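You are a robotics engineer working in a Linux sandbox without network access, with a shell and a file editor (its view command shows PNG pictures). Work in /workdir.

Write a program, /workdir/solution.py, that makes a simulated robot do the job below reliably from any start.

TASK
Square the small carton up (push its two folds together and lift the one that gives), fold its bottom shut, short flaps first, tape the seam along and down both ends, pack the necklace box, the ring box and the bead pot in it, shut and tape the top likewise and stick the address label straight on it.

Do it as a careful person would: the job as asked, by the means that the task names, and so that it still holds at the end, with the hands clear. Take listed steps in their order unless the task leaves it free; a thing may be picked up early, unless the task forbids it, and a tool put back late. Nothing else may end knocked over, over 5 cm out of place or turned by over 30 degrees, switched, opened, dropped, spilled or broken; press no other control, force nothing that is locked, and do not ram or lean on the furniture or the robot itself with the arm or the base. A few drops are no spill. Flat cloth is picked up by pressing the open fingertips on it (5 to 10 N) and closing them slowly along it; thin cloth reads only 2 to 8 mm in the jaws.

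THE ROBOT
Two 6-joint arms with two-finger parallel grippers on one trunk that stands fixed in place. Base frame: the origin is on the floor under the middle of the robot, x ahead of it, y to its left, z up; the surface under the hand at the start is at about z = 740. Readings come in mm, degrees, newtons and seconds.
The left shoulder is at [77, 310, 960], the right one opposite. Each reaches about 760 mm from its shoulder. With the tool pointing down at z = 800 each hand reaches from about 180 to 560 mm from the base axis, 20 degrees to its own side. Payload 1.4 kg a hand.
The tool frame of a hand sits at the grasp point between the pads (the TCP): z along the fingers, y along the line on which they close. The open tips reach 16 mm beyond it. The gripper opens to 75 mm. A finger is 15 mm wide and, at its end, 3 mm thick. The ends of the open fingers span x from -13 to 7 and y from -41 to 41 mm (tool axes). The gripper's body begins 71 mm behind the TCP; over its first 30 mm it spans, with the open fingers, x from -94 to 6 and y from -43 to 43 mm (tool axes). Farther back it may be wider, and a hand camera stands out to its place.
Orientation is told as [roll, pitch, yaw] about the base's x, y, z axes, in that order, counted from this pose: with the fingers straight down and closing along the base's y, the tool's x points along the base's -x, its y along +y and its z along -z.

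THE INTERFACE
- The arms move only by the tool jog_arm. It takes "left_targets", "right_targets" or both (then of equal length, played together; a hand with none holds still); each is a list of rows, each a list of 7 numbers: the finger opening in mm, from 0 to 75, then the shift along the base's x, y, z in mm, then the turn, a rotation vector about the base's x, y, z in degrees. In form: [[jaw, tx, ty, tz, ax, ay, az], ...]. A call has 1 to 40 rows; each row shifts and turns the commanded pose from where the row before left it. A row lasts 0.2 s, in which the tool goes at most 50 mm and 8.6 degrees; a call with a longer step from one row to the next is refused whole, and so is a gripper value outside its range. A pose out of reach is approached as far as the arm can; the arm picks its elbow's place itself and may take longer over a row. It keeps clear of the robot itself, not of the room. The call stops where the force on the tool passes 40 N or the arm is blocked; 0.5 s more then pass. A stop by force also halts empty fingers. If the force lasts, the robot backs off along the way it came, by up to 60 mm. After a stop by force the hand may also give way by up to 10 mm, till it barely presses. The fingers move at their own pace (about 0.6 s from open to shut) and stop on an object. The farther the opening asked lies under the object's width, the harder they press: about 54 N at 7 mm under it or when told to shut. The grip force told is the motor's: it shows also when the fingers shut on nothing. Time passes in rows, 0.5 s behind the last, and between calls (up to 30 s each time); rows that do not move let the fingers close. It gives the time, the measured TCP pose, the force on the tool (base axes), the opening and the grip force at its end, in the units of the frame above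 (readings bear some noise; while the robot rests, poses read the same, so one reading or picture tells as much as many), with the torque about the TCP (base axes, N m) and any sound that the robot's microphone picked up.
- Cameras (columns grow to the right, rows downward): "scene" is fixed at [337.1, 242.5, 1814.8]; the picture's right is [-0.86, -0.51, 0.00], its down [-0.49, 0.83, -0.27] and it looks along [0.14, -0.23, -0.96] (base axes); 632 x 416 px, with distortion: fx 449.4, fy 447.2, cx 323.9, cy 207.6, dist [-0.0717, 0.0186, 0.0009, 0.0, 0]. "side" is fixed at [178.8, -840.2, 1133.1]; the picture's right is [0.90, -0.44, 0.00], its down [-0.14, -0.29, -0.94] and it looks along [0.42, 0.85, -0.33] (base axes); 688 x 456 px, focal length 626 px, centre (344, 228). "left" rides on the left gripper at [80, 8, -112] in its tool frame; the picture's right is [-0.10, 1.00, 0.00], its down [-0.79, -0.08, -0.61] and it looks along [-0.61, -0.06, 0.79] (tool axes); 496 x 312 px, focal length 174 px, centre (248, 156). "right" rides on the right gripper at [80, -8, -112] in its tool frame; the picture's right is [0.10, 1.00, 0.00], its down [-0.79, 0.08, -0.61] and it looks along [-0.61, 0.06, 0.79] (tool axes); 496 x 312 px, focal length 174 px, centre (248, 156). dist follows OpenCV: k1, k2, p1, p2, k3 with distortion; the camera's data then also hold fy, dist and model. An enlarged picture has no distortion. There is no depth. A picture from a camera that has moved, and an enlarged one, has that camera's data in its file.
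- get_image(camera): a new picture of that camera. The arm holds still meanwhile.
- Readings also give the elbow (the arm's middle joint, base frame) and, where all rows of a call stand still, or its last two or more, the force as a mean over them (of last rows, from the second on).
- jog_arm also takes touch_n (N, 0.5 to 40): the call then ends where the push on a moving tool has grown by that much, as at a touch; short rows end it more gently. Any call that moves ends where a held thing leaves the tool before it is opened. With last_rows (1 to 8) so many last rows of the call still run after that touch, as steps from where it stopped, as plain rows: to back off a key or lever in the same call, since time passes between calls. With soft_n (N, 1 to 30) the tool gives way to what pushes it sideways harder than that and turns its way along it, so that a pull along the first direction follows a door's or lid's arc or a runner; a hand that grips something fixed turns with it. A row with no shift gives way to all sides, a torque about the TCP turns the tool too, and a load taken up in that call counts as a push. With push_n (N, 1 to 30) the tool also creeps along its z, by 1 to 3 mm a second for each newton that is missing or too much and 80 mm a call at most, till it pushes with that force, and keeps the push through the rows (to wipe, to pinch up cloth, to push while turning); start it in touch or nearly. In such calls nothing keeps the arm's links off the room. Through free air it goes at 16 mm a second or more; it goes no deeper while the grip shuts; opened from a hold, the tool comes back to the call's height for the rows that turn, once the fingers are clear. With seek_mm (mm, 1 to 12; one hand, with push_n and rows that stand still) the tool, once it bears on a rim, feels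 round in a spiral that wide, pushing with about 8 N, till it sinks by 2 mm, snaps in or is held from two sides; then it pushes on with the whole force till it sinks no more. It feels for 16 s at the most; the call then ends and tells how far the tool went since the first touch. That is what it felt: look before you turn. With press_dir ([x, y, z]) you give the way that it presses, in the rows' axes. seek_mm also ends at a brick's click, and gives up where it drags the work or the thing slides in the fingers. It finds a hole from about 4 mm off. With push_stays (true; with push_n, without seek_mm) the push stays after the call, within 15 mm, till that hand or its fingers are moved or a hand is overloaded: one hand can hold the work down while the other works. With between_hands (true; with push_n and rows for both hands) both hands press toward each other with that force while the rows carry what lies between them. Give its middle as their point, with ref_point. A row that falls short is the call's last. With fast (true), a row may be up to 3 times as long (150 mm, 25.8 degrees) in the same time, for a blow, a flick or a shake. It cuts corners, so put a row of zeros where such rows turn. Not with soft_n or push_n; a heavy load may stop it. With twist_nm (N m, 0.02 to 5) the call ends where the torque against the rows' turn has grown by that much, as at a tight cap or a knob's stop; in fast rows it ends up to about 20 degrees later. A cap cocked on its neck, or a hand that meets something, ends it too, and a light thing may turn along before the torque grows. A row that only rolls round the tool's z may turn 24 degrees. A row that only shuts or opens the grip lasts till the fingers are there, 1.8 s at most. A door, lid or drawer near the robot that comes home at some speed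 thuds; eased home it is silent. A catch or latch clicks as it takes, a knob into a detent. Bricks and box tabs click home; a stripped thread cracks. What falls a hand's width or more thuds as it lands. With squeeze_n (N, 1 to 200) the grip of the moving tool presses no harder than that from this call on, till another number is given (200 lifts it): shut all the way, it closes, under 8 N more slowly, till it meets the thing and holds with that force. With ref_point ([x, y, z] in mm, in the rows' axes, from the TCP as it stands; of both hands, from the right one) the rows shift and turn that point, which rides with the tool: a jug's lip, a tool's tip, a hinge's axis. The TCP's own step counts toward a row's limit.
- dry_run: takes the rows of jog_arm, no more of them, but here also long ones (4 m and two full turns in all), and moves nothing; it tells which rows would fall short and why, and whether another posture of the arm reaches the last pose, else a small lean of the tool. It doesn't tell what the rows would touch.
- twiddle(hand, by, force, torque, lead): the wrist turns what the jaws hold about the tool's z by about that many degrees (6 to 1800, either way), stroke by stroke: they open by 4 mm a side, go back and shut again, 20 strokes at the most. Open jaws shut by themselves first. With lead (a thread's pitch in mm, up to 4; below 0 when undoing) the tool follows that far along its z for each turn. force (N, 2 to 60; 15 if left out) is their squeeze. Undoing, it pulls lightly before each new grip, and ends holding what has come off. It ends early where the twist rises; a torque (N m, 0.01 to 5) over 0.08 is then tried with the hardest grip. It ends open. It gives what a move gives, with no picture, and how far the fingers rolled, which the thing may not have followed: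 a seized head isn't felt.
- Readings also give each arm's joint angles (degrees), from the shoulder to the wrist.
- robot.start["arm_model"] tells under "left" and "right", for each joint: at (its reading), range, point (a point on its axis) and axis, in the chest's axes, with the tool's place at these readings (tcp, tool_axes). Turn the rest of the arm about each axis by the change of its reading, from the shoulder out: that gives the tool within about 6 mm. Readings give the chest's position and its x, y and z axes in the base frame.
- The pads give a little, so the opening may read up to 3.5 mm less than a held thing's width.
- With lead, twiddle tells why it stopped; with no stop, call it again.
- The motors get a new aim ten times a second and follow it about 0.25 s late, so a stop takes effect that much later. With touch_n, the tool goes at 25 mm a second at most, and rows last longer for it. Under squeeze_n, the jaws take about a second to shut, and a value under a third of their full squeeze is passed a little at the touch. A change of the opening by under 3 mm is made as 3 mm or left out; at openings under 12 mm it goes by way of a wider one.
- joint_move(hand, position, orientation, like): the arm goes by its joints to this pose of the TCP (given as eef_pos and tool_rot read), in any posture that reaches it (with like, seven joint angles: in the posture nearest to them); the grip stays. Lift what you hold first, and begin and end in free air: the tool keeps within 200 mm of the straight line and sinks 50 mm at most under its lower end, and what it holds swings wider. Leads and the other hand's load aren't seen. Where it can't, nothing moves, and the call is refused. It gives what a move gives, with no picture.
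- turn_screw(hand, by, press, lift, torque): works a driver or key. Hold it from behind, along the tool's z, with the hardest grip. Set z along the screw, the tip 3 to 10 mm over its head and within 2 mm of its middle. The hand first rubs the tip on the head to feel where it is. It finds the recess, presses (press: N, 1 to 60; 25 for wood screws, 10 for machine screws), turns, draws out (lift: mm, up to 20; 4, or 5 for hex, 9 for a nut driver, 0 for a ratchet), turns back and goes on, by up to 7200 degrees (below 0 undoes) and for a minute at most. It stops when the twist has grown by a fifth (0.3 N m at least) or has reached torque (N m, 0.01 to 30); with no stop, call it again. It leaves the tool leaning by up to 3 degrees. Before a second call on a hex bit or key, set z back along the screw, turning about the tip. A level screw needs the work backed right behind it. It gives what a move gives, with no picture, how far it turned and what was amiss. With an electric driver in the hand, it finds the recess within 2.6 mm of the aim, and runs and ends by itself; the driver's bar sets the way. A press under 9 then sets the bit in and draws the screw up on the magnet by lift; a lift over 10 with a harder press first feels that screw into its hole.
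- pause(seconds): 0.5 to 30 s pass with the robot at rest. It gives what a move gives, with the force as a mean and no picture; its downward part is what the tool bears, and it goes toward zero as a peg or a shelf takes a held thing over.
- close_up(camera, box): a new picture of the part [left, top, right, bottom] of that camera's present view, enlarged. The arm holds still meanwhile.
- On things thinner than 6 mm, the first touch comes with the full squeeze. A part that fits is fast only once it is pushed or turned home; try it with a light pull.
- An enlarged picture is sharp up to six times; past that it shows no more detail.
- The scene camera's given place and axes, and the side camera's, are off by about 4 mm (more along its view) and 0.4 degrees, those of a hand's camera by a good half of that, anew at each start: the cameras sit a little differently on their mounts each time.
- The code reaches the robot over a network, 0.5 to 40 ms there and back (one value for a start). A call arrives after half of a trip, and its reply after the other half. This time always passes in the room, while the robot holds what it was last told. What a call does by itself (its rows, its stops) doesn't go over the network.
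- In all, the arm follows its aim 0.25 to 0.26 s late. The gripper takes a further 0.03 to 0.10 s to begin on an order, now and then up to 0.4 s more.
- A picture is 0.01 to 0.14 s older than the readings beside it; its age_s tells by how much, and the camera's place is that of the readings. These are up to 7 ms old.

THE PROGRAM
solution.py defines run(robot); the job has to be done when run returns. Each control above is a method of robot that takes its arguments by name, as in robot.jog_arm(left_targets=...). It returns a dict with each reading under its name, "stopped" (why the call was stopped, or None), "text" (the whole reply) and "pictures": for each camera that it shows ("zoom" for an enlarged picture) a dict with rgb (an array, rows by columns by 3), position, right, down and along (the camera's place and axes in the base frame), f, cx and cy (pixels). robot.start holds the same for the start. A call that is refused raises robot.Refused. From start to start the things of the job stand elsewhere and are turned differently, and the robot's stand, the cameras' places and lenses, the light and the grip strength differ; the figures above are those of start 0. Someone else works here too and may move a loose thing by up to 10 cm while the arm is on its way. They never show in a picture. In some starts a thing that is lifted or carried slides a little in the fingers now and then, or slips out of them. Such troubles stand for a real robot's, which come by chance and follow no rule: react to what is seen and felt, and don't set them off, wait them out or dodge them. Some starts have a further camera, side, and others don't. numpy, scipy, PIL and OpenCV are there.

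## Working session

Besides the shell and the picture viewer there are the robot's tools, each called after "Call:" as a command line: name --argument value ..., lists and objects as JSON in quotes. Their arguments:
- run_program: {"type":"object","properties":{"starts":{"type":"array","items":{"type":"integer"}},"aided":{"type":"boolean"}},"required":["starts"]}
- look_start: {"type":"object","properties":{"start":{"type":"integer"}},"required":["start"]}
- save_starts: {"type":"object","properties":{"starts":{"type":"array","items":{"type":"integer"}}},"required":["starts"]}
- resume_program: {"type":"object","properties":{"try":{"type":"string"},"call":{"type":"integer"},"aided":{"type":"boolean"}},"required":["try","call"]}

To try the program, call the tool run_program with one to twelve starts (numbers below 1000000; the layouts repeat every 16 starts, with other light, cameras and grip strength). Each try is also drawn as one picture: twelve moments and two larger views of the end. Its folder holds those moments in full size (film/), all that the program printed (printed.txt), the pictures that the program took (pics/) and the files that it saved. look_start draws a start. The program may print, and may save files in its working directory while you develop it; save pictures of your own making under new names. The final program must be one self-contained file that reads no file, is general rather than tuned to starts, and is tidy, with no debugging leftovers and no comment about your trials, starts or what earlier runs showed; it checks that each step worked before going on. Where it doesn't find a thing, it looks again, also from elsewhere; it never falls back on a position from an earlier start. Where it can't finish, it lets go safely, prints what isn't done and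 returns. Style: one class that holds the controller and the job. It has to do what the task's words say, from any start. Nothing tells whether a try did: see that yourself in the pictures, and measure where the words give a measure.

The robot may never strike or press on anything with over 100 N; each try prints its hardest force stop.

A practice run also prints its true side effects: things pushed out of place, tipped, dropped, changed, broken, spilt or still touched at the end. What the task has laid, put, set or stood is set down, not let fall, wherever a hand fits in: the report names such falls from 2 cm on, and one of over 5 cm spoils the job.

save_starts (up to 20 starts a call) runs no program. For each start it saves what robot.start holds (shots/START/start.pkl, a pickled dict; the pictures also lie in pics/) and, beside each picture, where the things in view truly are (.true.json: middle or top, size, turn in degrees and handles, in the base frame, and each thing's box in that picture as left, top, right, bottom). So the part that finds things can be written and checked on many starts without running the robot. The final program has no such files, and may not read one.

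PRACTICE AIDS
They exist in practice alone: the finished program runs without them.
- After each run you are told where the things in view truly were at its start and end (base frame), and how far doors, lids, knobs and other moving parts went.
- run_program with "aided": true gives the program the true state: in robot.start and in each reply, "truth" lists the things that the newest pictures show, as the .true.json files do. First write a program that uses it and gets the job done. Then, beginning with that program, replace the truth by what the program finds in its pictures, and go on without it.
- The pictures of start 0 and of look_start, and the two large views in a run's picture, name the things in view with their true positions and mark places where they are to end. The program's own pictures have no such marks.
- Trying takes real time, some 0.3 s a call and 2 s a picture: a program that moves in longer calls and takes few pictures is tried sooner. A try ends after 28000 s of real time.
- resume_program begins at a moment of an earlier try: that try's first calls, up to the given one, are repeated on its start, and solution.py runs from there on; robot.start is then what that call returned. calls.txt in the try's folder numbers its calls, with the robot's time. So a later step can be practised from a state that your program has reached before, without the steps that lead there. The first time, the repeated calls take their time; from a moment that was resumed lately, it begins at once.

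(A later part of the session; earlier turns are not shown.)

```bash
cd /workdir && cat src/40_square.py src/50_carton.py
```

```text
    # ---------------------------------------------------------------- squaring the carton up

    @staticmethod
    def flat_points(pose):
        return placed([grid(np.linspace(-102, 242, 13), np.linspace(-122, 122, 9), (8,))], *pose)[0]

    @staticmethod
    def folds(pose, swings, slope=35.5):
        """The ways of squaring up: fingertips at the near fold, one at the far fold, and that fold between two of them.

        The tips slope so that, with one corner on the table, another one meets the fold between its two walls."""
        seam, Q = level(pose[2]), turn(Z, pose[2] + 90)
        R = Q @ turn(Z, -swings[1]) @ turn(X, slope) @ DOWN @ turn(Z, -58)
        heel, upper = vec(7, -40.5, 16), vec(7, 37.5, 16)
        near, aside = vec(*pose[:2], TABLE) - seam * 112 - Q[:, 0] * 16, Q[:, 0] * (Q[:, 0] @ R @ (NIB - upper) - 20)

        def stop(along=0.0, down=0.0, up=0.0, lean=35, back=0.0):
            tool = Q @ turn(Z, swings[0]) @ turn(X, -lean) @ DOWN
            return touch(near + Z * (up + 3.5) - seam * back, tool, 0, seam * along - Z * down, vec(0, -3, 16))

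        def edge(force=0.0, down=0.0, up=0.0, back=0.0):
            span = aside + seam * np.sqrt(341 ** 2 - up ** 2) + Z * (up + R[2] @ (NIB - heel))
            return touch(near + span + seam * back, R, 75, -unit(span) * force - Z * down, NIB)

        def notch(angle, along=0.0, down=0.0, off=NONE):
            span = aside + seam * (204 + 140 * cos(angle) + 12 * max(0, -cos(angle) / sin(angle)))
            way = touch(near + span + off + Z * (7 + 140 * sin(angle) - R[2] @ (upper - NIB)), R, 75, -unit(span) * along, NIB)
            return way._replace(force=way.force - Z * down, torque=way.torque + touch(NONE, R, 75, -Z * down, upper).torque)

        return stop, edge, notch

    def swings(self, pose, need):
        """How far each hand has to swing round its fold to square a carton up there; None if one of them can't."""
        def ease(hand, swing):
            stop, edge, notch = self.folds(pose, (swing, swing))
            ways = {"left": [stop(), stop(up=60), *(stop(lean=48, up=up, back=0.65 * up) for up in (0, 25, 50))],
                    "right": [edge(back=24), edge(up=50, back=24), notch(65), notch(135)]}
            return self.ease(hand, ways[hand], FIXED)

        found = [next((swing for swing in options if ease(hand, swing) > need), None)
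                 for hand, options in (("left", (0, 10, 20)), ("right", range(16, 49, 8)))]
        return None if None in found else found

    def work_place(self):
        """Poses through which the flat carton can slide to a place where both hands can square it up."""
        start = self.poses["flat carton"]
        goals = sorted(grid(range(430, 501, 10), range(-210, -69, 10), range(-92, -67, 4)),
                       key=lambda goal: norm((goal - (456, -140, -84)) * vec(1, 0.6, 2)))
        first = self.gap(self.flat_points(start), FIXED)
        for need, goal in [(3.5, start)] * bool((np.abs(start - (460, -140, -81)) <= (35, 70, 13)).all()) + list(product((8, 6, 4), goals)):
            if self.gap(self.flat_points(goal), FIXED) < 2 * need or not self.swings(goal, need):
                continue
            for detour in sorted(grid((-50, 0, 50), (-50, 0, 50), (0,)), key=norm):
                path = [start + (goal - start) * s + detour * sin(180 * s) for s in np.linspace(0, 1, 13)]
                if all(self.gap(self.flat_points(pose), FIXED) > min(first - 1, 8) for pose in path):
                    return path
        raise Trouble("there is no room to square the carton up")

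    def drag(self, path, pull):
        """Slide the flat carton through some poses, with the fingertips of both hands pressed on it."""
        half = path[len(path) // 2]
        towards = turn(Z, -half[2]) @ unit(vec(60, 300, 0) - vec(*half[:2], 0) - 70 * level(half[2]))
        lines, tools = {}, {}
        for hand, side in SIDE.items():
            spot = vec(70, 0, 0) + side * 100 * towards
            lines[hand] = [placed([spot + Z * np.interp(spot[0], (-100, 40), (6, 11))], *pose)[0] for pose in path]
            facing = unit(vec(60, 300 * side, 0) - lines[hand][0] * vec(1, 1, 0))
            tools[hand] = self.reaching(hand, [*lines[hand], lines[hand][0] + Z * 60, lines[hand][-1] + Z * 60], grasp_axes(facing, -8))

        def ways(k, up=0.0, press=0.0, pull=0.0):
            return [touch(line[k] + Z * up, tools[hand], 0, unit(line[max(k, 1)] - line[max(k, 1) - 1] + Z * 1e-3) * pull - Z * press)
                    for hand, line in lines.items()]

        self.approach(*ways(0, 60))
        self.move(*ways(0, 12), speed=100)
        self.move(*ways(0, 0, 6), speed=30, rest=1)
        self.move(*zip(*[ways(k, 0, 6, pull) for k in range(len(path))]), speed=70, rest=1)
        self.move(*zip(ways(-1, 0, 4), ways(-1, 4), ways(-1, 60)), speed=100)
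        self.know("flat carton", path[-1])

    def make_room(self):
        """Put the goods out of the way and slide the flat carton to the place of work."""
        for attempt in range(6):
            path = self.work_place()
            goal = path[-1]
            zone = [self.flat_points(pose) for pose in path[::2]] + placed([grid((-190, -150, -110), range(-80, 81, 20), (8,))], *goal)
            self.clear_away(np.vstack([*zone, WORK]))
            self.park("left")
            self.measure_flat()
            if norm(self.poses["flat carton"] - path[0]) > 8:
                continue
            if norm(goal - path[0]) < 4:
                return
            strokes = int(abs(goal[2] - path[0][2]) / 45) + 1
            self.drag(path[:int(np.ceil(12 / strokes)) + 1], 2.4 + 0.4 * attempt)
            self.park("left", "right")
            self.measure_flat(); log('dragged', path[0], goal, self.poses["flat carton"])
        raise Trouble("the flat carton can't be slid into place")

    def square_up(self):
        """Push the carton's two folds together, harder and harder, and lift the one that gives."""
        self.make_room()
        pose = self.poses["flat carton"]
        stop, edge, notch = self.folds(pose, self.swings(pose, 6) or self.swings(pose, 2))

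        def span():
            return norm(self.tip("left") - self.tip("right", NIB))

        self.approach(stop(up=60), edge(up=50, back=24))
        self.move(stop(up=8), edge(up=8, back=24), speed=100, rest=1)
        self.move(stop(0, 6), edge(0, 2.5, back=24), speed=25)
        self.move([stop(3, 6), stop(7, 6), stop(7, 6)], [edge(7, 2), edge(10), edge(10, up=25)], speed=35, rest=1)
        flat = span(); log('flat', flat)
        if abs(flat - 337) > 10:
            raise Trouble("the folds weren't caught")
        self.know("carton", (*pose[:2] - 2 * level(pose[2])[:2], pose[2], 90, 9, 0, 0, 0, 0, 0))
        for force in (23, 28, 33):
            self.move(stop(0.8 * force, 6), edge(force, up=28), speed=60, rest=2)
            self.move([stop(11, 6), stop(7, 6)], [edge(15, up=52), notch(45, 8, 1)], speed=80, rest=1); log('span', force, span())
            if flat - span() > 9:
                break
        if not 9 < flat - span() < 45:
            raise Trouble("the fold didn't give")
        self.bend_over(stop, notch, level(pose[2]))

    def reopen(self):
        """Square up a carton that has sunk back part of the way; how far shows only from its open end."""
        pose, middle = self.poses["carton"], self.things["carton"][0].p
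        views = [self.overview(middle, 700), self.look_at("right", vec(*middle[:2], TABLE + 30), 330, heights=(30, 40, 50),
                                                          wish=lambda way: 0.5 * (way.p + way.R @ LENS)[2] + 60 * abs(way.R[:, 2] @ level(pose[2])))]
        guesses = [(*pose[:2] + 72 * (sin(skewed) - sin(pose[4])) * level(pose[2])[:2], pose[2], 90, skewed, *pose[5:]) for skewed in (30, 45, 60, 75)]
        found = [self.locate("carton", views, guess, 0, (12, 12, 5, 0, 8)) for guess in guesses]; log('reopen', *[(pose[:5], round(misfit, 3)) for pose, misfit in found])
        self.know("carton", min(found, key=lambda each: each[1])[0])
        x, y, yaw, _, skewed = self.poses["carton"][:5]
        seam = level(yaw)
        pose = vec(x, y, yaw) - (72 * sin(skewed) + 4) * seam
        stop, _, notch = self.folds(pose, self.swings(pose, 10) or self.swings(pose, 2) or (0, 40))
        self.approach(stop(up=60), notch(90 - skewed, off=Z * 4 + seam * 36))
        self.move([stop(up=8), stop(0, 6)], [notch(90 - skewed, off=seam * gap) for gap in (28, 15)], speed=60, rest=1)
        self.move([stop(3, 6), stop(7, 6)], [notch(90 - skewed, 3), notch(max(90 - skewed, 45), 8, 1)], speed=50, rest=1)
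        self.expect(x=pose[0], y=pose[1], skewed=9)
        self.bend_over(stop, notch, seam)

    def bend_over(self, stop, notch, seam):
        """Bend the walls so far past upright that they spring back to about square."""
        self.move([stop(4, 6, lean=lean) for lean in (38, 44, 48)], [notch(*step) for step in ((65, 5, 3), (88, 3.5, 5), (105, 2, 7))], speed=45)
        self.go("left", [stop(lean=48), stop(lean=48, up=160, back=104)])
        self.go("right", [notch(120, 0.5, 7), notch(135, 0, 7)], speed=80, rest=2)
        self.go("right", [notch(120, 0, 2), notch(105, 0, 1), notch(90), notch(78, off=Z * 4), notch(78, off=Z * 60 + seam * 25)], speed=70)

    # ---------------------------------------------------------------- handling the opened carton

    def frame(self):
        """The point on the table under the carton's middle, the seam's direction, and the direction across it."""
        x, y, yaw = self.poses["carton"][:3]
        return vec(x, y, TABLE), level(yaw), level(yaw + 90)

    def expect(self, **changes):
        """Note what a step should have changed on the carton."""
        names = ("x", "y", "yaw", "tilt", "skewed", "left", "right", "near", "far", "lower")
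        self.know("carton", [changes.get(name, value) for name, value in zip(names, self.poses["carton"])])

    def unfolded(self):
        """The upper flaps that are still to be folded, in their order."""
        return [name for name, (k, folded) in FLAPS.items() if self.poses["carton"][k] < folded]

    def with_flaps(self, view, pose):
        """The standing carton's pose, with those upper flaps corrected whose edges are not where they should be."""
        steps = np.hypot(*[cv2.morphologyEx(tone, cv2.MORPH_GRADIENT, np.ones((3, 3))) for tone in (view.light, 2 * view.red)])
        evidence, pose = (ramp(steps, 0, 0.2) - 0.5) * view.free, pose.copy()
        for name, (k, folded) in reversed(FLAPS.items()):
            if (self.seams, name) not in self.creased or name in SIDE and pose[7:9].max() > 15:
                continue
            angles = np.arange(-8, 97 if k < 7 else 61, 4)
            scores = vec(*[evidence[carton_edges(view, (*pose[:k], angle, *pose[k + 1:]))].sum() for angle in angles])
            expected, doubt = (angles >= folded, 30) if pose[k] >= folded else (np.abs(angles - pose[k]) < 9, 60)
            if scores.max() > scores[expected].max() + doubt:
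                pose[k] = angles[scores.argmax()]
        return pose

    def measure(self):
        """Measure the carton with the scene camera; of the states that it may be in, take the one that fits best."""
        expected = self.poses["carton"]
        view = self.overview(vec(*expected[:2], TABLE + 100), 700)

        def match(guess, within=170):
            spread = (12, 12, 5, 0, 2 if self.seams or guess[6] > 45 else 8)
            return self.locate("carton", [view], guess, within, spread, turns=30, but=("flat carton",))

        pose, misfit = match(expected)
        shut = 90 * bool(self.seams)
        others = []
        if self.former is not None and np.abs(self.former - expected)[[3, 7, 9]].max() > 45:
            others += [match(self.former)]
        if misfit > 0.1:
            others += [match((*expected[:3], 90, 0, *[shut] * 4, 0)), match((*expected[:3], 0, 0, 0, 0, 0, 0, shut))]
        for other, worse in others:
            if worse < misfit - 0.015:
                log('   other', other, round(worse, 3), 'against', pose, round(misfit, 3))
                pose, misfit = other, worse
        if "flat carton" in self.poses:
            flat, worse = self.locate("flat carton", [view], self.poses["flat carton"], 130, turns=30, but=("carton",))
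            self.know("flat carton", flat if worse < misfit else None)
            if worse < misfit:
                return self.know("carton", None)
        if not pose[3] and pose[7] < 80 and ((seen := self.with_flaps(view, pose)) != pose).any():
            log('   flaps', seen, 'against', pose)
            pose, misfit = match(seen, 0)
        self.misfit = misfit
        if misfit > 0.3:
            raise Trouble("the carton isn't seen in any state that it should be in")
        self.know("carton", pose)

    def stand(self):
        """Pinch a long flap and stand the carton at its place; one that lies on its side is tipped on to its far end."""
        x, y, yaw, tilt, skewed = self.poses["carton"][:5]
        goal, lower = FOLDING[bool(self.seams)], 90 * bool(self.seams)
        skews = (skewed, 0) if self.seams else (-skewed if tilt else skewed, -18)        # a standing carton springs back further

        def pinch(slant, swing, along, share=0.0, jaw=0.0, back=0.0, up=0.0):
            angle, skew = 90 - tilt * (1 - share), np.interp(share, (0, 1), skews)
            *place, course = vec(x, y, yaw) + (goal - (x, y, yaw)) * share
            seam, across = level(course), level(course + 90)
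            middle = vec(*place, TABLE + up + 73 * cos(angle) + (52 + 70 * cos(lower)) * sin(angle))
            flap = -across * (102 + back) + Z * (72 * cos(skew) + 0.1 * back) - seam * (along + 72 * sin(skew))
            R = turn(-seam, angle + slant * (1 - share)) @ axes(cos(swing) * across + sin(swing) * seam, across)
            return touch(middle + turn(-seam, angle) @ flap, R, jaw, at=vec(0, 0, 12))

        def room(grip):
            return min(self.ease("left", [pinch(*grip), pinch(*grip, back=50), pinch(*grip, 0.35, up=25)]), 6)

        grip = max(((slant, swing, along) for along, swing in product((30, 0), (60, 66))
                    for slant in (range(15, 43, 3) if tilt else (0, -8, 8))), key=room); log('pinch', grip, room(grip))
        if room(grip) < 2:
            return self.slide(LYING if tilt else goal)
        pinch = partial(pinch, *grip)
        self.travel("left", pinch(0, 50, 50))
        self.confirm()
        self.go("left", pinch(0, 50), speed=100, rest=1)
        self.go("left", pinch(0), rest=4)
        if self.width("left") < 1:
            raise Trouble("the flap wasn't caught")
        self.go("left", [pinch(share, up=np.interp(share, (0, 0.2, 1), (10, 25, 20))) for share in np.linspace(0, 1, 7)], speed=120)
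        self.go("left", pinch(1)._replace(force=-2 * Z), speed=30, rest=2)
        self.expect(x=goal[0], y=goal[1], yaw=goal[2], tilt=0, skewed=skews[1], left=0, right=0, near=0, far=-3, lower=lower)
        self.go("left", pinch(1, 50), rest=2)
        self.go("left", pinch(1, 50, 70))

    def rim(self):
        """The middle of the carton's upper face, once that is shut."""
        return self.frame()[0] + Z * (106.5 + 69 * cos(self.poses["carton"][-1]))

    def fold_short(self, hand):
        """Fold the short flap on a hand's side in, so far that it stays there; the other hand backs the opposite wall."""
        middle, seam, across = self.rim() - Z * 7, *self.frame()[1:]
        other, inward = OTHER[hand], seam * SIDE[hand]
        hinge = (seam * 101.7 + across * 14) * SIDE[hand]
        tools = {"left": axes(turn(seam, 20) @ (seam * sin(30) - Z * cos(30)), -across),
                 "right": axes(turn(seam, 32) @ (-seam * sin(3) - Z * cos(3)), -across)}

        def ways(angle, force=0.0, gap=0.0, up=0.0):
            along, onto = inward * sin(angle) + Z * cos(angle), inward * cos(angle) - Z * sin(angle)
            level_force = force * max(cos(angle), 0)
            fold = touch(middle - hinge + along * (59 if force else 55) - onto * 3 + Z * up, tools[hand], 36,
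                         onto * force - Z * 0.3 * level_force, vec(0, -18 * np.sign(tools[hand][:, 1] @ inward), 16))
            back = touch(middle + hinge + inward * (5 + gap) + Z * (1.3 * up - 14), tools[other], 0, -inward * level_force)
            return (fold, back) if hand == "left" else (back, fold)

        self.approach(*ways(-15, gap=18, up=60))
        self.move(*ways(-15, gap=18), speed=100, rest=1)
        self.creased.add((self.seams, hand))
        steps = ((0, 1), (10, 3.5), (20, 5.5), (30, 6), (45, 6), (60, 6), (75, 6), (90, 6), (105, 5), (118, 5), (129, 6))
        self.move(*zip(*[ways(*step) for step in steps]), speed=40, rest=1)
        if self.strayed(hand):
            raise Trouble("the flap isn't felt under the finger")
        self.expect(skewed=0, **{hand: 70})
        self.move(*zip(*[ways(angle, gap=12) for angle in (120, 100, 80, 60, 40)], ways(30, gap=12, up=50)), speed=80)

    def fold_long(self, name):
        """Pinch the far or the near long flap and fold it; the right hand keeps the short ones under the first."""
        middle, seam, across = self.rim(), *self.frame()[1:]
        side, start = 1 if name == "far" else -1, max(self.poses["carton"][FLAPS[name][0]], 0)

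        def hold(up, along=55, roll=0, down=0.0, aside=12):
            R = turn(across, roll) @ axes(turn(seam, 33) @ -Z, -across)
            return touch(middle + seam * along - across * aside + Z * up, R, 75, -Z * down, vec(0, 39 * np.sign(R[:, 1] @ seam), 16))

        def pinch(angle, jaw=0.0, down=0.0, twist=0.0, back=0.0):
            T, forward = turn(seam, side * angle), -Z * cos(72) + seam * sin(72)
            point = middle - Z * 3.5 + side * across * 70 - seam * 82 + T @ (Z * 54 + side * across * 2 - forward * back)
            way = touch(point, T @ axes(forward, -Z), jaw, -Z * down, at=vec(0, 0, 12))
            return way._replace(torque=way.torque + side * seam * twist)

        def bend(*steps, **options):
            self.go("left", [pinch(max(angle, start), 0, *push) for angle, *push in steps], speed=60, spin=30, **options)
            log('bend', steps[-1], self.width("left"), self.pose("left")[0] - self.way["left"].p, turn_vector(self.pose("left")[1] @ self.way["left"].R.T))
            if not 1 < self.width("left") < 4.5 or self.strayed("left"):
                raise Trouble("the flap is jammed or has slipped out")

        self.approach(pinch(start, 45, back=60), hold(110) if side == 1 else self.way["right"])
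        self.go("left", pinch(start, 45), speed=100, rest=1)
        self.go("left", pinch(start), rest=3)
        if self.width("left") < 1:
            raise Trouble("the flap wasn't caught")
        self.creased.add((self.seams, name))
        if side == 1:       # one finger takes the right flap down, and only then can the other one reach over the left flap
            bend((0, 4.5))
            self.go("right", [hold(45, roll=22), hold(0, 54, 22, 2), hold(0, 38, 22, 1)], speed=70)
            along = 38 - np.clip((self.tip("right") - self.way["right"].p - self.way["right"].R @ TIP) @ seam, 0, 12)
            self.go("right", [hold(0, along, 22, 1), hold(-4, along, 8), hold(-10, 38)], speed=70)
        bend((0, 7), (15, 7, 0.3), (30, 5, 0.15))
        bend((45, 5))
        if side == 1:
            self.go("right", hold(110, 39, aside=30))
            self.park("right")
        bend((60, 5), (84, 4.5), rest=2)
        self.expect(left=85, right=85, **{name: 38})
        self.go("left", [pinch(60, 0, 3), pinch(42)])
        self.go("left", pinch(42, 34), rest=1)
        self.go("left", pinch(42, 34, back=45))

    def prod(self, hand, path, half, pivot=False):
        """How a fingertip on a wall takes its end of an axle through some points, each with a yaw; a pivot touches with one corner only.

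        Gives how much room that leaves, and the hand's way for a point, a yaw, a gap to the wall and a force."""
        body = np.vstack(hand_parts(0)) - TIP
        body = body[body[:, 2] < 0] / norm(body[body[:, 2] < 0])[:, None]

        def way(R, point, yaw, gap=0.0, force=0.0):
            inward, R = level(yaw) * SIDE[hand], turn(Z, yaw) @ R
            return touch(point - inward * (half + gap), R, 0, inward * force, max(TIPS, key=lambda at: inward @ R @ at))

        def slope(R):           # by how many degrees the hand keeps off the wall
            return -np.degrees((SIDE[hand] * body @ R[0]).max())

        def merit(R):
            ways = [way(R, *path[k], 20) for k in (0, 2, -1)]
            points = np.vstack([self.hand_points(hand, *way[:3]) for way in ways])
            free = min(outside(points, block) - wanted for block, wanted in zip(ROOM, (8, 0, 40)))
            pointed = 2.5 * np.diff(np.sort(SIDE[hand] * TIPS @ R[0]))[-1] if pivot else free
            return min(self.ease(hand, ways, self.others("carton")), free, slope(R), pointed)

        options = [axes(level(90 - 90 * SIDE[hand] + swing) * cos(pitch) - Z * sin(pitch), Z) @ turn(Z, roll)
                   for swing, pitch, roll in product(range(-60, 31, 6), (15, 25, 35, 45), range(0, 360, 15))]
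        room, R = max(((merit(R), R) for R in options if slope(R) > 4), key=lambda option: option[0])
        return room, partial(way, R)

    def carry(self, options, force, pivot=False):
        """Move the carton between two fingertips; the options are paths for the axle, each with half of its length.

        Gives whether there was room for one of them."""
        found = []
        for path, half in options:
            rooms, hands = zip(*[self.prod(hand, path, half, pivot) for hand in SIDE])
            found.append((min(rooms), hands, path))
            if min(rooms) > 5:
                break
        room, hands, path = max(found, key=lambda option: option[0]); log('axle', len(found), room)
        if room < 0.5:
            return False

        def ways(*where):
            return [way(*where) for way in hands]

        self.approach(*ways(*path[0], 22))
        self.move(*ways(*path[0], 8), speed=80)
        self.move(*ways(*path[0], 0, force), speed=30, rest=1)
        self.move(*zip(*[ways(*step, 0, force) for step in path]), speed=50, rest=1)
        self.move(*zip(ways(*path[-1]), ways(*path[-1], 22)), speed=70)
        return True

    def slide(self, goal):
        """Slide the carton to a place, by its ends or else by its long walls."""
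        height, holds = self.rim()[2] - 55, ((0, -25, 103.5), (-90, 0, 73.5), (-90, -50, 73.5), (0, 20, 103.5))
        if self.poses["carton"][3]:
            height, holds = TABLE + 65, ((0, 0, 103.5), (0, -30, 103.5), (0, 30, 103.5))
        line = np.linspace(self.poses["carton"][:3], goal, 5)
        if not self.carry([([(vec(x, y, height) + aside * level(yaw + swing + 90), yaw + swing) for x, y, yaw in line], half)
                           for swing, aside, half in holds], 5):
            return self.shove(goal)
        self.expect(x=goal[0], y=goal[1], yaw=goal[2])

    def shove(self, goal):
        """Push a carton that only one hand reaches some way towards a place."""
        x, y, yaw, tilt, *_, lower = self.poses["carton"]
        start, found = vec(x, y, TABLE + (65 if tilt else 55 + 30 * cos(lower))), []
        for hand, (swing, half) in product(SIDE, ((0, 103.5), (-90, 73.5))[:1 if tilt else 2]):
            inward = level(yaw + swing) * SIDE[hand]
            length = min(inward[:2] @ (goal[:2] - (x, y)), 80)
            if length > 8:
                path = [(start + inward * along, yaw + swing) for along in np.linspace(0, length, 5)]
                room, way = self.prod(hand, path, half)
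                found += [(length, hand, way, path)] * bool(room > 1)
        if not found:
            raise Trouble("the carton is out of reach")
        _, hand, way, path = max(found, key=lambda option: option[0]); log('shove', hand, path[0], path[-1])
        self.travel(hand, way(*path[0], 22))
        self.confirm()
        self.go(hand, [way(*path[0], 8), *(way(*step, 0, 1) for step in path)], speed=40, rest=1)
        self.expect(x=path[-1][0][0], y=path[-1][0][1])
        self.go(hand, [way(*path[-1]), way(*path[-1], 22)], speed=70)

    def roll_over(self):
        """Lift the carton, which stands on its open flaps, by an axle near its front, and let it swing down on its back."""
        middle, _, across = self.frame()
        yaw = self.poses["carton"][2]
        path = ((-43, 120), (-43, 150), (-43, 190), (-35, 188), (-10, 177), (20, 163), (45, 148), (60, 132), (65, 113))
        if not self.carry([([(middle + across * forward + Z * up, yaw) for forward, up in path], 103.5)], 8, pivot=True):
            raise Trouble("there is no room to roll the carton over")
        self.know("carton", (*(middle + across * 70)[:2], yaw, 90, 0, 90, 90, 90, 90, 0))
```

```bash
cd /workdir && cat src/55_pack.py src/60_tape.py
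```

```text
    def pack(self, name):
        """Set one of the goods on the carton's floor with the right hand; the left one brings it within reach."""
        stow = GOODS[name]

        def grip(pose):
            return self.grips("right", name, pose, stow.depth, (stow.tilt,), (stow.offset,))[0]

        def plan(pose):
            room, way = grip(pose)
            if room < 1:
                raise Trouble(f"the {name} is out of reach")
            return way, way.p + way.R @ TIP - vec(*pose[:2], TABLE)

        def spots(pose):
            return [goal for goal in self.shared_spots(name, pose)[:90] if grip(goal)[0] > 8]

        if grip(self.poses[name])[0] < 4:
            if len(spots(self.poses[name])) < 8:
                self.clear_away(HANDOVER, but=name)
            self.shift(name, spots)
        self.park("left")
        height = self.pick("right", name, plan)[2]
        self.go("right", self.shifted("right", Z * 12), speed=60)
        middle, seam, across = self.frame()
        along = stow.along - stow.side * stow.offset

        def way(up, aside, lean, jaw=0.0):
            point = middle + seam * along + across * aside + Z * (8 + height + up)
            return touch(point, grasp_axes(stow.side * seam, stow.tilt, stow.side * lean), jaw)

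        path = ((192, 8, 16), (140, 8, 10), (90, 0.3 * stow.across, 2), (38, 0.4 * stow.across, 0),
                *((up, stow.across, stow.lean) for up in (33, 8)))
        self.travel("right", way(*path[0]), upright=True)
        self.confirm()
        self.go("right", way(*path[1]), speed=70)
        for _ in range(3):
            self.go("right", [way(*step) for step in path[2:]], speed=70, rest=1)
            self.go("right", way(0, *path[-1][1:])._replace(force=-Z), speed=30, rest=1)
            miss = self.tip("right") - self.way["right"].p - self.way["right"].R @ TIP; log('down', along, miss @ np.column_stack([seam, across, Z]))
            if miss[2] < 9:
                break
            self.go("right", [way(*step) for step in path[:1:-1]], speed=70)
            along -= 6 * np.sign(miss @ seam)           # the hand sits on a flap's edge, and its fingers swing to that side
        else:
            raise Trouble(f"the {name} doesn't get down to the carton's floor")
        jaw, felt = self.width("right") + 10, self.width("right") > 35
        self.let_go("right", jaw)
        self.go("right", [way(*step, jaw) for step in path[::-1]], speed=90)
        if not self.packed_in(name, felt):
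            raise Trouble(f"the {name} isn't seen in the carton")

    def packed_in(self, name, felt=False):
        """Look into the carton for one of the goods, and note it if it is seen there or was felt between the fingers there."""
        x, y, yaw = self.poses["carton"][:3]
        kind, stow = KINDS[name], GOODS[name]
        view = self.look_at("right", vec(x, y, TABLE + 40), 300, heights=(82, 88))
        floor, mouth = placed([grid((-100, 100), (-70, 70), (z,)) for z in (8, 175)], x, y, yaw)

        def shape(pose, name=name):
            return [part + Z * 8 for part in KINDS[name].shape(pose)]

        others = [grown(part, 3) for other, pose in self.packed.items() for part in shape(pose, other)]
        known = view.free & (silhouette(view, [mouth]) > 0) & (silhouette(view, others) == 0)
        sight = view, kind.colour(view) * (1 - card_colour(view)), known
        place = placed([vec(stow.along, stow.across, 0)], x, y, yaw)[0][:2]
        guesses = [search(sight, shape, (*place, yaw, tilt), yaw + np.arange(-45, 46 + tilt, 15), [floor]) for tilt in (0, 90)]
        pose, _, misfit = min((fit([sight], shape, guess, (12, 12, 6)) for guess in guesses), key=lambda found: found[2])
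        log('inside', name, (pose[:3] - (x, y, yaw)) @ turn(Z, yaw), pose[3], misfit)
        if misfit < 0.5 or felt:
            self.packed[name] = pose if misfit < 0.5 else vec(*place, yaw, 0)
        return name in self.packed

    def recover(self, name):
        """Find a thing that has slipped out of the hand: in the open carton, or else on the table."""
        if not (name in GOODS and self.seams and self.poses["carton"][-1] and self.packed_in(name)):
            self.park("right")
            self.hunt(name)

    # ---------------------------------------------------------------- the tape gun
    # A grip is the tool's pose in the gun's frame.

    @staticmethod
    def gun_grip(slant, side, along, roll=0):
        """A grip from above across the handle; if the gun is rolled off its plate, the fingers keep behind that."""
        return vec(along - 22, 0, 30) if roll else vec(along, 9, 30), turn(X, -roll) @ axes(vec(sin(slant), cos(slant), 0), side * X)

    @staticmethod
    def gun_way(grip, roller, G, push=NONE, weight=4.7, jaw=0.0):
        """The way that brings the gun's frame to a pose, bears its weight and pushes with the roller."""
        p = roller + G @ grip[0]
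        torque = np.cross(roller - p, push) + np.cross(roller + G @ vec(-130, 0, 45) - p, weight * Z)
        return Way(p, G @ grip[1], jaw, push + weight * Z, torque / 1000)

    def gun_ease(self, grip, pose):
        """How easily the gun is taken up or laid down with a grip."""
        way = self.gun_way(grip, *gun_frame(pose), jaw=55)
        if self.hand_points("right", *way[:3])[:, 2].min() < TABLE:
            return -1
        ways, others = [way._replace(p=way.p + by) for by in (NONE, 70 * Z, -60 * way.R[:, 2])], self.others("tape gun")
        return min(self.ease("right", ways, others), self.gap(spine("right", self.joints("right", ways[2]))[14:], others) - 55)

    def gun_ready(self, pose, need=4):
        """Whether the gun would lie out of the carton's way, and so that it can be taken up for taping."""
        return not pose[3] and pose[1] < -482 - 7 * need and self.gun_ease(self.gun_grip(*TAPING_GRIP), pose) > need

    def ready_place(self, home):
        """Such a pose that is near the gun's own place."""
        changes = sorted(map(np.array, product((0, -25, -50, 25), range(-175, 51, 25), range(-90, 91, 5), (0,), (0,))), key=norm)
        return next((home + change for change in changes if self.gun_ready(home + change, 9)), home)

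    def hold_gun(self, grip):
        self.grip = grip
        self.held["right"] = (np.vstack([part[::1 + len(part) // 20] for part in GUN[2:5]]) - grip[0]) @ grip[1]

    def lift_gun(self, plan):
        """Grip the gun and lift it; plan(pose) gives the grip and where it is to go, or None. Gives its pose and that goal."""
        def way(pose):
            if not (planned := plan(pose)):
                raise Trouble("the tape gun has been moved")
            return self.gun_way(planned[0], *gun_frame(pose), weight=0, jaw=55), planned[1]

        goal = self.pick("right", "tape gun", way)
        pose = self.taken["right"][1]
        self.gun_home = pose.copy() if self.gun_home is None else self.gun_home
        (roller, G), (p, R) = gun_frame(pose), self.pose("right")
        lean = nearest(heading((R[:, 1] @ G)[1:]), 0, 90)           # the handle settles flat between the pads
        self.hold_gun(((p - roller) @ G, turn(X, -lean) @ G.T @ R))
        self.go("right", self.gun_way(self.grip, *gun_frame(pose, 30)), speed=60)
        return pose, goal

    def follow_gun(self):
        """See with the hand's camera whether the gun has slid in the fingers, and go on with the grip as it is now."""
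        view, (p, R) = self.look("right"), self.pose("right")
        free = silhouette(view, [p + grown(part, 5) @ R.T for part in hand_parts(self.width("right"))[:3]]) == 0

        def slid(change):
            return self.grip[0] + change[:3], turn(change[3:]) @ self.grip[1]

        def shape(change):
            place, T = slid(change)
            return [p + (part - place) @ T @ R.T for part in GUN]

        change = np.zeros(6)
        for blurs in (10, 7, 4), (4, 2, 1):
            sight = view, gun_colour(view), free & (silhouette(view, shape(change)) > 0)
            change, _, misfit = fit([sight], shape, change, (10, 6, 2, 1, 1, 6), blurs, shades=KINDS["tape gun"].shades)
        log('      t#in hand', change, misfit, (shape(change)[2] - shape(0 * change)[2]).mean(axis=0) @ R @ self.grip[1].T)
        change[2:5] = 0
        if misfit < 0.1 and norm(shape(change)[2] - shape(0 * change)[2]).max() > 8:
            self.hold_gun(slid(change)); log('SLID', change, misfit)

    def carry_gun(self, *poses):
        """Carry the heavy gun close over the table through some poses, unless something is in the way."""
        poses = np.array(poses)
        poses[:, 2] = nearest(poses[:, 2], 140 if self.grip[1][0, 0] > 0 else -40)       # the turn that the wrist can make
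        line = [pose for a, b in zip(poses, poses[1:]) for pose in np.linspace(a, b, int(norm((b - a) / (40, 40, 8, 8, 8))) + 2)[1:]]
        *via, goal = [self.gun_way(self.grip, *gun_frame(pose, 30)) for pose in line or poses]
        self.travel("right", goal, via=via)

    def lay_gun(self, *poses):
        """Carry the gun through some poses and let go of it in the last one."""
        pose = poses[-1]
        self.carry_gun(*poses)
        self.follow_gun()
        self.go("right", self.gun_way(self.grip, *gun_frame(pose, 10)), speed=60)
        self.go("right", self.gun_way(self.grip, *gun_frame(pose), weight=1), speed=25, rest=1)
        self.let_go("right", 55)
        self.know("tape gun", (*pose[:3], *min(KINDS["tape gun"].rests, key=lambda rest: abs(nearest(rest[0] - pose[3], 0)))))
        back = -60 * self.way["right"].R[:, 2]
        self.go("right", [self.shifted("right", back + Z * up) for up in (0, 90 * bool(pose[3]))], speed=80)

    def gun_plan(self, place, pose):
        """A grip and a goal that bring the gun to the pose place(home), or as far towards it as the wrist allows.

        One that has fallen with its plate up is first stood on its edge."""
        if pose[3]:
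            places = sorted(grid((430, 490, 550), (-480, -540, -600), pose[2] + np.arange(-160, 181, 20)), key=lambda at: norm(at - pose[:3]))
            goals = [vec(*at, roll, -8) for roll in (270, 262) for at in places]
            goals = [goal for goal in goals if self.vacant("tape gun", goal, 50) and self.vacant("tape gun", self.toppled(goal, 1), 40)]
        else:
            goal = place(pose if self.gun_home is None else self.gun_home)
            goals = [goal + vec(0, 0, short, 0, 0) for short in sorted(range(-160, 181, 20), key=abs)]
        for need in 7, 2:
            grips = [grip for grip in (self.gun_grip(*style, pose[3]) for style in GUN_GRIPS) if self.gun_ease(grip, pose) > need]
            for goal, grip in product(goals, grips):
                if self.gun_ease(grip, goal) > need:
                    return grip, goal
        return None

    def fingertips(self, *points):
        """Tool axes with which the right hand's fingertips reach some points, having brought them over the first."""
        R = self.reaching("right", [*points, points[0] + Z * 60], grasp_axes(unit((vec(60, -300, 0) - points[0]) * vec(1, 1, 0)), -8))
        self.travel("right", touch(points[0] + Z * 60, R))
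        return R

    @staticmethod
    def toppled(pose, side):
        """Where a gun that stands on its edge comes to lie, if it falls on its plate (side 1) or the other way."""
        return vec(*pose[:2] + side * 85 * gun_frame(pose)[1][:2, 1], pose[2], *KINDS["tape gun"].rests[side < 0])

    def topple_gun(self):
        """Push the gun off its edge, on to its plate if there is room for that."""
        pose = self.poses["tape gun"]
        side = max((1, -1), key=lambda side: self.vacant("tape gun", self.toppled(pose, side), 0))
        top, push = gun(pose)[4].mean(axis=0) + Z * 38, side * gun_frame(pose)[1][:, 1]
        points = top - push * 60, top + push * 35, top + push * 35 + Z * 60
        R = self.fingertips(*points)
        self.go("right", [touch(point, R) for point in points], speed=60)
        self.know("tape gun", self.toppled(pose, side))

    def tow_gun(self, plan):
        """Press the fingertips on the gun and drag it to where there is a plan for it."""
        pose, others = self.poses["tape gun"], self.others("tape gun")
        roller, G = gun_frame(pose)
        top = vec(*(roller + G @ vec(-130, 0, 45))[:2], np.vstack(gun(pose))[:, 2].max())

        def gap(shift):
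            return self.gap(np.vstack(gun(pose)) + shift, others)

        places = sorted(grid(range(350, 591, 40), range(-630, -269, 40), (0,)), key=lambda place: norm(place[:2] - GUN_ROUTE[0][:2]))
        for shift in (place - vec(*pose[:2], 0) for place in places):
            goal = pose + vec(*shift, 0, 0)
            if self.vacant("tape gun", goal, 40) and min(map(gap, np.linspace(NONE, shift))) > min(gap(NONE) - 1, 20) and plan(goal):
                break
        else:
            raise Trouble("the tape gun is out of reach")
        log('tow', pose, goal)
        R = self.fingertips(top, top + shift)
        self.go("right", [touch(top + Z * 10, R), touch(top, R, 0, -6 * Z)], speed=40, rest=1)
        self.go("right", [touch(top + by, R, 0, 3.5 * unit(shift + 1e-3) - 6 * Z) for by in (NONE, shift)], speed=60, rest=1)
        self.know("tape gun", goal)
        self.go("right", [touch(top + shift, R, 0, -6 * Z), touch(top + shift, R), touch(top + shift + Z * 50, R)], speed=60)

    def move_gun(self, place):
        """Bring the gun one step nearer to lying in the pose place(home)."""
        plan, pose = partial(self.gun_plan, place), self.poses["tape gun"]
        if self.retry:
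            pose = self.hunt("tape gun", pose)
        if abs(pose[3]) == 90:
            self.topple_gun()
        elif plan(pose):
            self.lay_gun(*self.lift_gun(plan))
        else:
            self.tow_gun(plan)
        self.park("right")
        self.hunt("tape gun", self.poses["tape gun"])

    def tape_seam(self):
        """Lay the tape up the right end, along the seam and down the left end, while the left hand holds the carton."""
        middle, seam, across = self.rim(), *self.frame()[1:]
        aside = 0.0

        def roller(along, up, pitch, push=0.0, down=0.0):
            G = np.column_stack([seam * cos(pitch) - Z * sin(pitch), across, seam * sin(pitch) + Z * cos(pitch)])
            return self.gun_way(self.grip, middle + seam * along + across * aside + Z * up, G, seam * push - Z * down)

        def run(*step, left=None, speed=40):
            """Move the gun; gives where the roller has got to, and steers it back to the seam."""
            nonlocal aside
            self.follow_gun()
            self.move(left, roller(*step), speed=speed, rest=1)
            p, R = self.pose("right")
            along, off, up = (p - R @ self.grip[1].T @ self.grip[0] - middle) @ np.column_stack([seam, across, Z])
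            aside = np.clip(aside - 0.4 * off, -10, 10); self.note_tape(f'{vec(*step)} {aside:.1f}', vec(along, off, up))
            return along, up

        def hold(up, jaw, down=0.0, brace=0.0, off=0.0, lean=0.0):
            R = turn(seam, -lean) @ axes(seam * sin(41) - Z * cos(41), -seam)
            return touch(middle + seam * 10 + across * off + Z * up, R, jaw, seam * brace - Z * down)

        def beside(up, down=0.0, brace=0.0):
            R = turn(seam, -44) @ turn(across, -28) @ turn(Z, -21) @ axes(-Z, -seam)
            return touch(middle - seam * 28 + across * 52 + Z * up, R, 0, seam * brace - Z * down)

        self.travel("left", hold(85, 75, off=11, lean=14))
        route = [self.lift_gun(lambda pose: self.gun_ready(pose, 1) and (self.gun_grip(*TAPING_GRIP), None))[0], *GUN_ROUTE]
        self.carry_gun(*route, vec(*(middle + seam * 207)[:2], heading(seam) + 270, 0, 90))
        self.follow_gun()
        self.approach(hold(85, 75, off=11, lean=14), roller(155, -46, 92))
        self.go("left", [hold(59, 75, off=11, lean=14), hold(59, 75, lean=14), hold(46, 75),      # one finger outside each flap
                         hold(20, 75, 6), hold(12, 50, 8), hold(0, 40, 11)], speed=50, rest=1)
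        self.go("left", hold(0, 40, 12.5), speed=25, rest=1)
        run(135, -46, 92)
        run(122, -46, 92)
        run(115.5, -46, 92, speed=25)
        run(115.5, -46, 92, -5, left=hold(0, 40, 12.5, 2))
        wall = run(115.5, -18, 90, -5, -1)[0]
        for up, push in ((-11, 3.5), (-5, 3), *((up, 2.5) for up in range(0, 33, 4))):
            reached = run(wall, up, 88, -push, -1, left=hold(0, 40, 12.5, 0.4 * push))[0]
            if reached < wall - 16:
                break
        aside = 0.0
        run(min(reached, wall - 20), 12, 88, -1, 4, left=hold(0, 40, 12.5, 1))
        run(60, 12, 88, -1, 8)
        self.go("left", [hold(0, 40), hold(30, 40), beside(30)], speed=100)
        self.go("left", [beside(5), beside(0, 14)], speed=40, rest=1)
        for along, pitch in ((30, 79), (0, 70), (-30, 59), (-55, 50)):
            run(along, 12, pitch, -1, 9)
        reached, top = run(-74, 12, 36, -1, 7)
        for along in range(-82, -140, -5):
            reached, up = run(along, 12, 36, -1, 6 if reached > -92 else 4.5)
            if up < top - 9:
                break
        aside = 0.0
        run(-115.5, -12, 36, 1.5, 1)
        run(-115.5, -14, 36, 6.5, 1, left=beside(0, 14, -2.5))
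        run(-115.5, -29, 38, 6.5, 1)
        run(-115.5, -44, 42, 6.5, 1)
        run(-115.5, -44, 55, 5, 1)
        run(-115.5, -44, 55, left=beside(0, 14))
        run(-145, -44, 55)
        self.go("left", [beside(0), beside(40)], speed=100)
        self.expect(left=90, right=90, near=90, far=90)
        self.park("left")
        self.carry_gun(route[-1])
        self.lay_gun(*route[::-1])

    def tape(self):
        """Tape the seam that is up, and look whether the tape lies along all of it and down both ends."""
        self.tape_seam()
        self.park("right")
        self.measure()
        middle, seam, across = self.rim(), *self.frame()[1:]

        def taped(view, line):
            """Tape is redder than the card beside it, or brighter where it shines."""
            sheet = line[:, None] + across * vec(-56, -48, -8, 0, 8, 48, 56)[:, None]
            red, light = (np.median(tone[:, 2:5], axis=1) - np.median(tone[:, (0, 1, 5, 6)], axis=1)
                          for tone in (sample(view, view.red, sheet), sample(view, view.light, sheet)))
            log('tape', ((red + 0.25 * np.maximum(light, 0)) * 100).round().astype(int))
            return (red + 0.25 * np.maximum(light, 0) < 0.03).sum() < 2

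        whole = taped(self.overview(middle, 330), middle + seam * np.arange(-96, 97, 8)[:, None])
        for hand, side in SIDE.items():
            edge = middle - side * seam * 104
            view = self.look_at(hand, edge - Z * 30, 200, lambda way: 3 * side * (way.p + way.R @ LENS) @ seam, heights=(15, 25, 35, 45))
            whole &= taped(view, edge - Z * np.arange(9, 31, 3)[:, None])
            self.park(hand)
        if not whole:
            raise Trouble("the tape doesn't cover the seam and both ends")
        self.seams += 1
```

```bash
cd /workdir && cat src/70_label.py src/80_job.py
```

```text
    # ---------------------------------------------------------------- the label
    # It is pinched by its overhanging end; a pinch is how far the hand swings off its length, and the camera's side.

    @staticmethod
    def label_way(point, yaw, pinch, pitch, jaw=0.0):
        """The way that holds the label at a point, heading for yaw and sloping down along its length."""
        swing, side = pinch
        return touch(point, turn(level(yaw + 90), pitch) @ axes(level(yaw + swing), side * level(yaw + swing + 90)), jaw)

    def find_label(self):
        """Measure the label on its feeder; it heads away from its overhanging end."""
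        feeder = self.poses["feeder"]
        point = vec(*feeder[:2], LABEL_HEIGHT)
        for look in (partial(self.overview, point, 330), partial(self.look_at, "left", point, 230)):
            pose, misfit = self.locate("label", [look()], feeder, 130, but=("feeder",))
            if misfit < 0.2:
                self.know("label", pose)
                return vec(*pose[:2], LABEL_HEIGHT), nearest(pose[2], heading(feeder - pose), 180)
        raise Trouble("the label isn't seen on its feeder")

    def label_plan(self, middle, yaw):
        """The ways that pinch the label, its pinch and how much room these and the sticking on leave."""
        def ways(pinch, pitch):
            forward = level(yaw + pinch[0])
            R = turn(np.cross(Z, forward), pitch) @ self.label_way(NONE, yaw, pinch, 0).R
            point = middle - level(yaw) * (31, 34, 28)[self.retry % 3] - level(yaw + 90) * 10 * sin(pinch[0])
            return [touch(point + offset, R, jaw) for offset, jaw in
                    ((Z * 25 - forward * 45, 36), (-forward * 34, 36), (NONE, 36), (Z * 15 - level(yaw) * 8, 0), (Z * 70 - level(yaw) * 20, 0))]

        def room(pinch, pitch):
            lying = [self.label_way(self.label_spot(-33) + Z * up, self.poses["carton"][2], pinch, 25) for up in (5, 60)]
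            return min(self.ease("left", ways(pinch, pitch), self.others("feeder", "label")), self.ease("left", lying, FIXED),
                       self.gap(self.hand_points("left", *ways(pinch, pitch)[2][:3]), ["feeder"]) + 5)

        options = product(product(range(-70, -9, 10), (1, -1)), (20, 30, 40))
        pinch, pitch = max(options, key=lambda option: min(room(*option), 8) - 0.03 * abs(option[0][0]) - 0.06 * option[1])
        return ways(pinch, pitch), pinch, room(pinch, pitch)

    def label_spot(self, along):
        """A point on the middle line of the label's place, which is on the far long flap."""
        _, seam, across = self.frame()
        return self.rim() + seam * along + across * 35

    def take_label(self):
        """Pinch the label and peel it off its feeder."""
        ways, self.pinch, room = self.label_plan(*self.find_label())
        if room < 7.5 and not self.stands_at(self.rolling):
            self.slide(self.rolling)
            self.review()
            ways, self.pinch, room = self.label_plan(*self.find_label())
        if room < 2:
            raise Trouble("the label can't be reached")
        self.travel("left", ways[0])
        self.know("label", None)
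        miss = self.settle("left", ways[1])
        ways = [way._replace(p=way.p + miss) for way in ways[2:]]
        self.go("left", ways[0], speed=50, rest=1)
        self.go("left", ways[0]._replace(jaw=0), rest=4)
        flat = self.label_way(NONE, 0, self.pinch, 0)
        self.held["left"] = (grid((-15, 30, 78), (-32, 32), (-10, 0)) - flat.p) @ flat.R
        self.go("left", ways[1:], speed=35, rest=1)

    def stick_label(self):
        """Lay the label on the carton, along its seam, and press it on with the right hand."""
        if not len(self.held["left"]):
            self.take_label()
        yaw, across = self.poses["carton"][2], self.frame()[2]
        miss, askew = NONE, 0.0

        def hanging(pose):          # the label from the fingertips on
            return [vec(*pose[:2], self.tip("left")[2]) + grid((0, 76), (-30, 30), (0,)) @ turn(Y, 32).T @ turn(Z, pose[2]).T]

        def lay(along, up, jaw=0.0):
            return self.label_way(self.label_spot(along) - miss + Z * up, yaw - askew, self.pinch, 25, jaw)

        def press(along, aside, up=0.0, force=0.0):
            return touch(self.label_spot(along) + across * aside + Z * up, grasp_axes(-across, -22), 30, -Z * force)

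        def dab(*spots):
            for spot in spots:
                self.go("right", [self.shifted("right", Z * 12), press(*spot, 12), press(*spot, 3)], speed=80)
                self.go("right", press(*spot, 0, 7), speed=40, rest=3)

        self.travel("left", lay(-20, 75))
        view = self.overview(self.label_spot(0) + Z * 50, 380)
        pose, _, misfit = fit([self.sight(view, "label", ("feeder", "carton"))], hanging, (*self.tip("left")[:2], yaw), (8, 8, 5))
        if misfit > 0.3:
            self.let_go("left", 30)
            raise Trouble("the label isn't in the hand")
        self.confirm(view)
        miss, askew = (vec(*pose[:2], 0) - self.tip("left")) * vec(1, 1, 0), pose[2] - yaw; self.trace_label('fit', miss, askew, misfit)
        miss = miss - self.settle("left", lay(-20, 55))
        self.go("left", [lay(-20, 40), lay(-27, 25), lay(-33, 6)], speed=30, rest=1)
        self.travel("right", press(24, 0, 50))
        dab((24, 0))
        self.go("left", lay(-33, 12, 12), speed=30, rest=2)
        self.held["left"] = np.zeros((0, 3))
        self.go("left", [lay(-58, 14, 12), lay(-90, 40, 12)], speed=25); self.trace_label('away')
        self.park("left")
        dab(*product((8, 24), (-15, 15)), *product((-8, -24), (15, -15)))
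        self.go("right", self.shifted("right", Z * 60))
        self.park("right")
        self.measure()
        self.labelled = self.label_stuck()
        if not self.labelled:
            raise Trouble("the label isn't seen to lie straight on the carton")

    def label_stuck(self):
        middle, yaw = self.label_spot(0), self.poses["carton"][2]
        sight = self.sight(self.overview(middle, 330), "label", ("feeder", "carton"))
        pose, _, misfit = fit([sight], lambda pose: [part + Z * (middle[2] - LABEL_HEIGHT) for part in KINDS["label"].shape(pose)],
                              (*middle[:2], yaw), (12, 12, 6)); log('label', pose - (*middle[:2], yaw), misfit); self.trace_label('end')
        return misfit < 0.2 and abs(pose[2] - yaw) < 6

    # ---------------------------------------------------------------- the job

    def stands_at(self, place):
        off = self.poses["carton"][:3] - place
        share = 0.8 if self.fussy else 1.5 if any(place is folding for folding in FOLDING) else 1
        return norm(off[:2]) < 13 * share and abs(off[2]) < 5 * share

    def next_step(self):
        """What the state of the work asks for next, and the method that does it; None when all is done."""
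        if not self.surveyed:
            return "find all things", self.survey
        for name in (*GOODS, "tape gun"):
            if name not in self.poses and name not in self.packed:
                return f"find the {name}", partial(self.recover, name)
        if self.poses["tape gun"][3]:
            return "turn the fallen tape gun back", partial(self.move_gun, self.ready_place)
        if self.seams < 2 and not self.gun_ready(self.poses["tape gun"]):
            return "lay the tape gun ready", partial(self.move_gun, self.ready_place)
        if "carton" not in self.poses:
            return "square the carton up", self.square_up
        (tilt, skewed, lower), flaps = self.poses["carton"][[3, 4, 9]].round(), self.unfolded()
        end, folding = ("top", FOLDING[1]) if self.seams else ("bottom", FOLDING[0])
        waiting = [name for name in GOODS if name not in self.packed]
        if not lower and self.in_the_way(WORK):
            return "put the goods aside", partial(self.clear_away, WORK)
        if tilt and skewed > 28:
            return "square the carton up", self.reopen
        if tilt or not (self.seams or len(flaps) < 4 or self.stands_at(folding)):
            return f"stand the carton with its {end} up", self.stand
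        if self.seams == 2:
            off = self.poses["tape gun"] - self.gun_home
            if not self.labelled:
                return "stick the label on", self.stick_label
            if norm(off[:2]) > 25 or abs(nearest(off[2], 0)) > 15:
                return "put the tape gun back", partial(self.move_gun, lambda home: home)
            return None
        if self.seams and not lower:
            place, what, action = self.rolling, "roll the carton over", self.roll_over
        elif self.seams and waiting:
            place, what, action = folding, f"pack the {waiting[0]}", partial(self.pack, waiting[0])
        elif flaps:
            fold = self.fold_short if flaps[0] in SIDE else self.fold_long
            place, what, action = folding, f"fold the {end}'s {flaps[0]} flap", partial(fold, flaps[0])
        else:
            place, what, action = TAPING, f"tape the {end}", self.tape
        return (what, action) if self.stands_at(place) else (f"slide the carton to where it can {what}", partial(self.slide, place))

    def review(self):
        """Park the hands and look where the loose things are now."""
        self.park(*sorted(SIDE, key=lambda hand: -self.way[hand].p[2]))
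        if "carton" in self.poses:
            self.measure()
        view = self.overview()
        for name in (*GOODS, "tape gun"):
            for within in (0, 150) if name in self.poses else ():
                pose, misfit = self.locate(name, [view], self.poses[name], within, turns=None if name in GOODS else 45)
                if misfit < 0.35:
                    if norm((pose - self.poses[name])[:2]) > (8 if name in GOODS else 20):
                        self.know(name, pose); log('moved', name, pose, misfit)
                    break

    def back_off(self):
        """After a failure: draw the hands back from what they touch, and put down what they still carry."""
        for hand in SIDE:
            self.go(hand, self.shifted(hand), rest=8)
            if self.strayed(hand):
                self.go(hand, self.shifted(hand, self.pose(hand)[0] - self.way[hand].p), speed=80)
            if not len(self.held[hand]) or hand in self.taken and self.width(hand) < 12:
                self.let_go(hand, min(max(self.way[hand].jaw, self.width(hand) + 20), 75))
            for step in [-self.way[hand].R[:, 2] * 50] * (hand not in self.taken) + [Z * 30] * 7:
                way = self.shifted(hand, step)
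                if self.gap(self.hand_points(hand, *self.way[hand][:3]), self.things) < 15 and self.ease(hand, [way]) > 2:
                    self.go(hand, way, speed=80)
        for hand, (name, pose, way) in list(self.taken.items()):
            if name == "tape gun":
                self.lay_gun(pose)
            else:
                self.set_down(hand, name, pose, way)

    def attempt(self, action):
        """Do something; gives whether it went without trouble."""
        try:
            action()
            return True
        except (Trouble, self.robot.Refused) as trouble:
            print(f"trouble: {trouble}")
            return False

    def insist(self, action, remedy=lambda: None):
        """Try something up to three times, with a remedy after each failure; gives whether it worked."""
        for _ in range(3):
            if self.attempt(action):
                return True
            self.attempt(remedy)
        return False

    def work(self):
        """Do step after step and look at the result of each; one that fails is begun anew, up to eight times."""
        tries, failures = Counter(), Counter()
        while step := self.next_step():
            what, action = step
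            tries[what] += 1
            if tries[what] > 20 or failures[what] > 8:
                break
            self.former, self.retry = self.poses.get("carton"), failures[what]
            failed = not self.attempt(action)
            self.fussy = failed and not self.fussy
            if failed:
                failures[what] += 1
                self.insist(self.back_off)
            if self.surveyed and not self.insist(self.review, self.back_off):
                break
        for hand in SIDE:
            if len(self.held[hand]) and hand not in self.taken:
                self.attempt(partial(self.let_go, hand, 75))
        self.attempt(partial(self.park, *SIDE))
        print(f"Not done: {what}, and all that follows it." if step else "The carton is packed, taped and labelled.")
```

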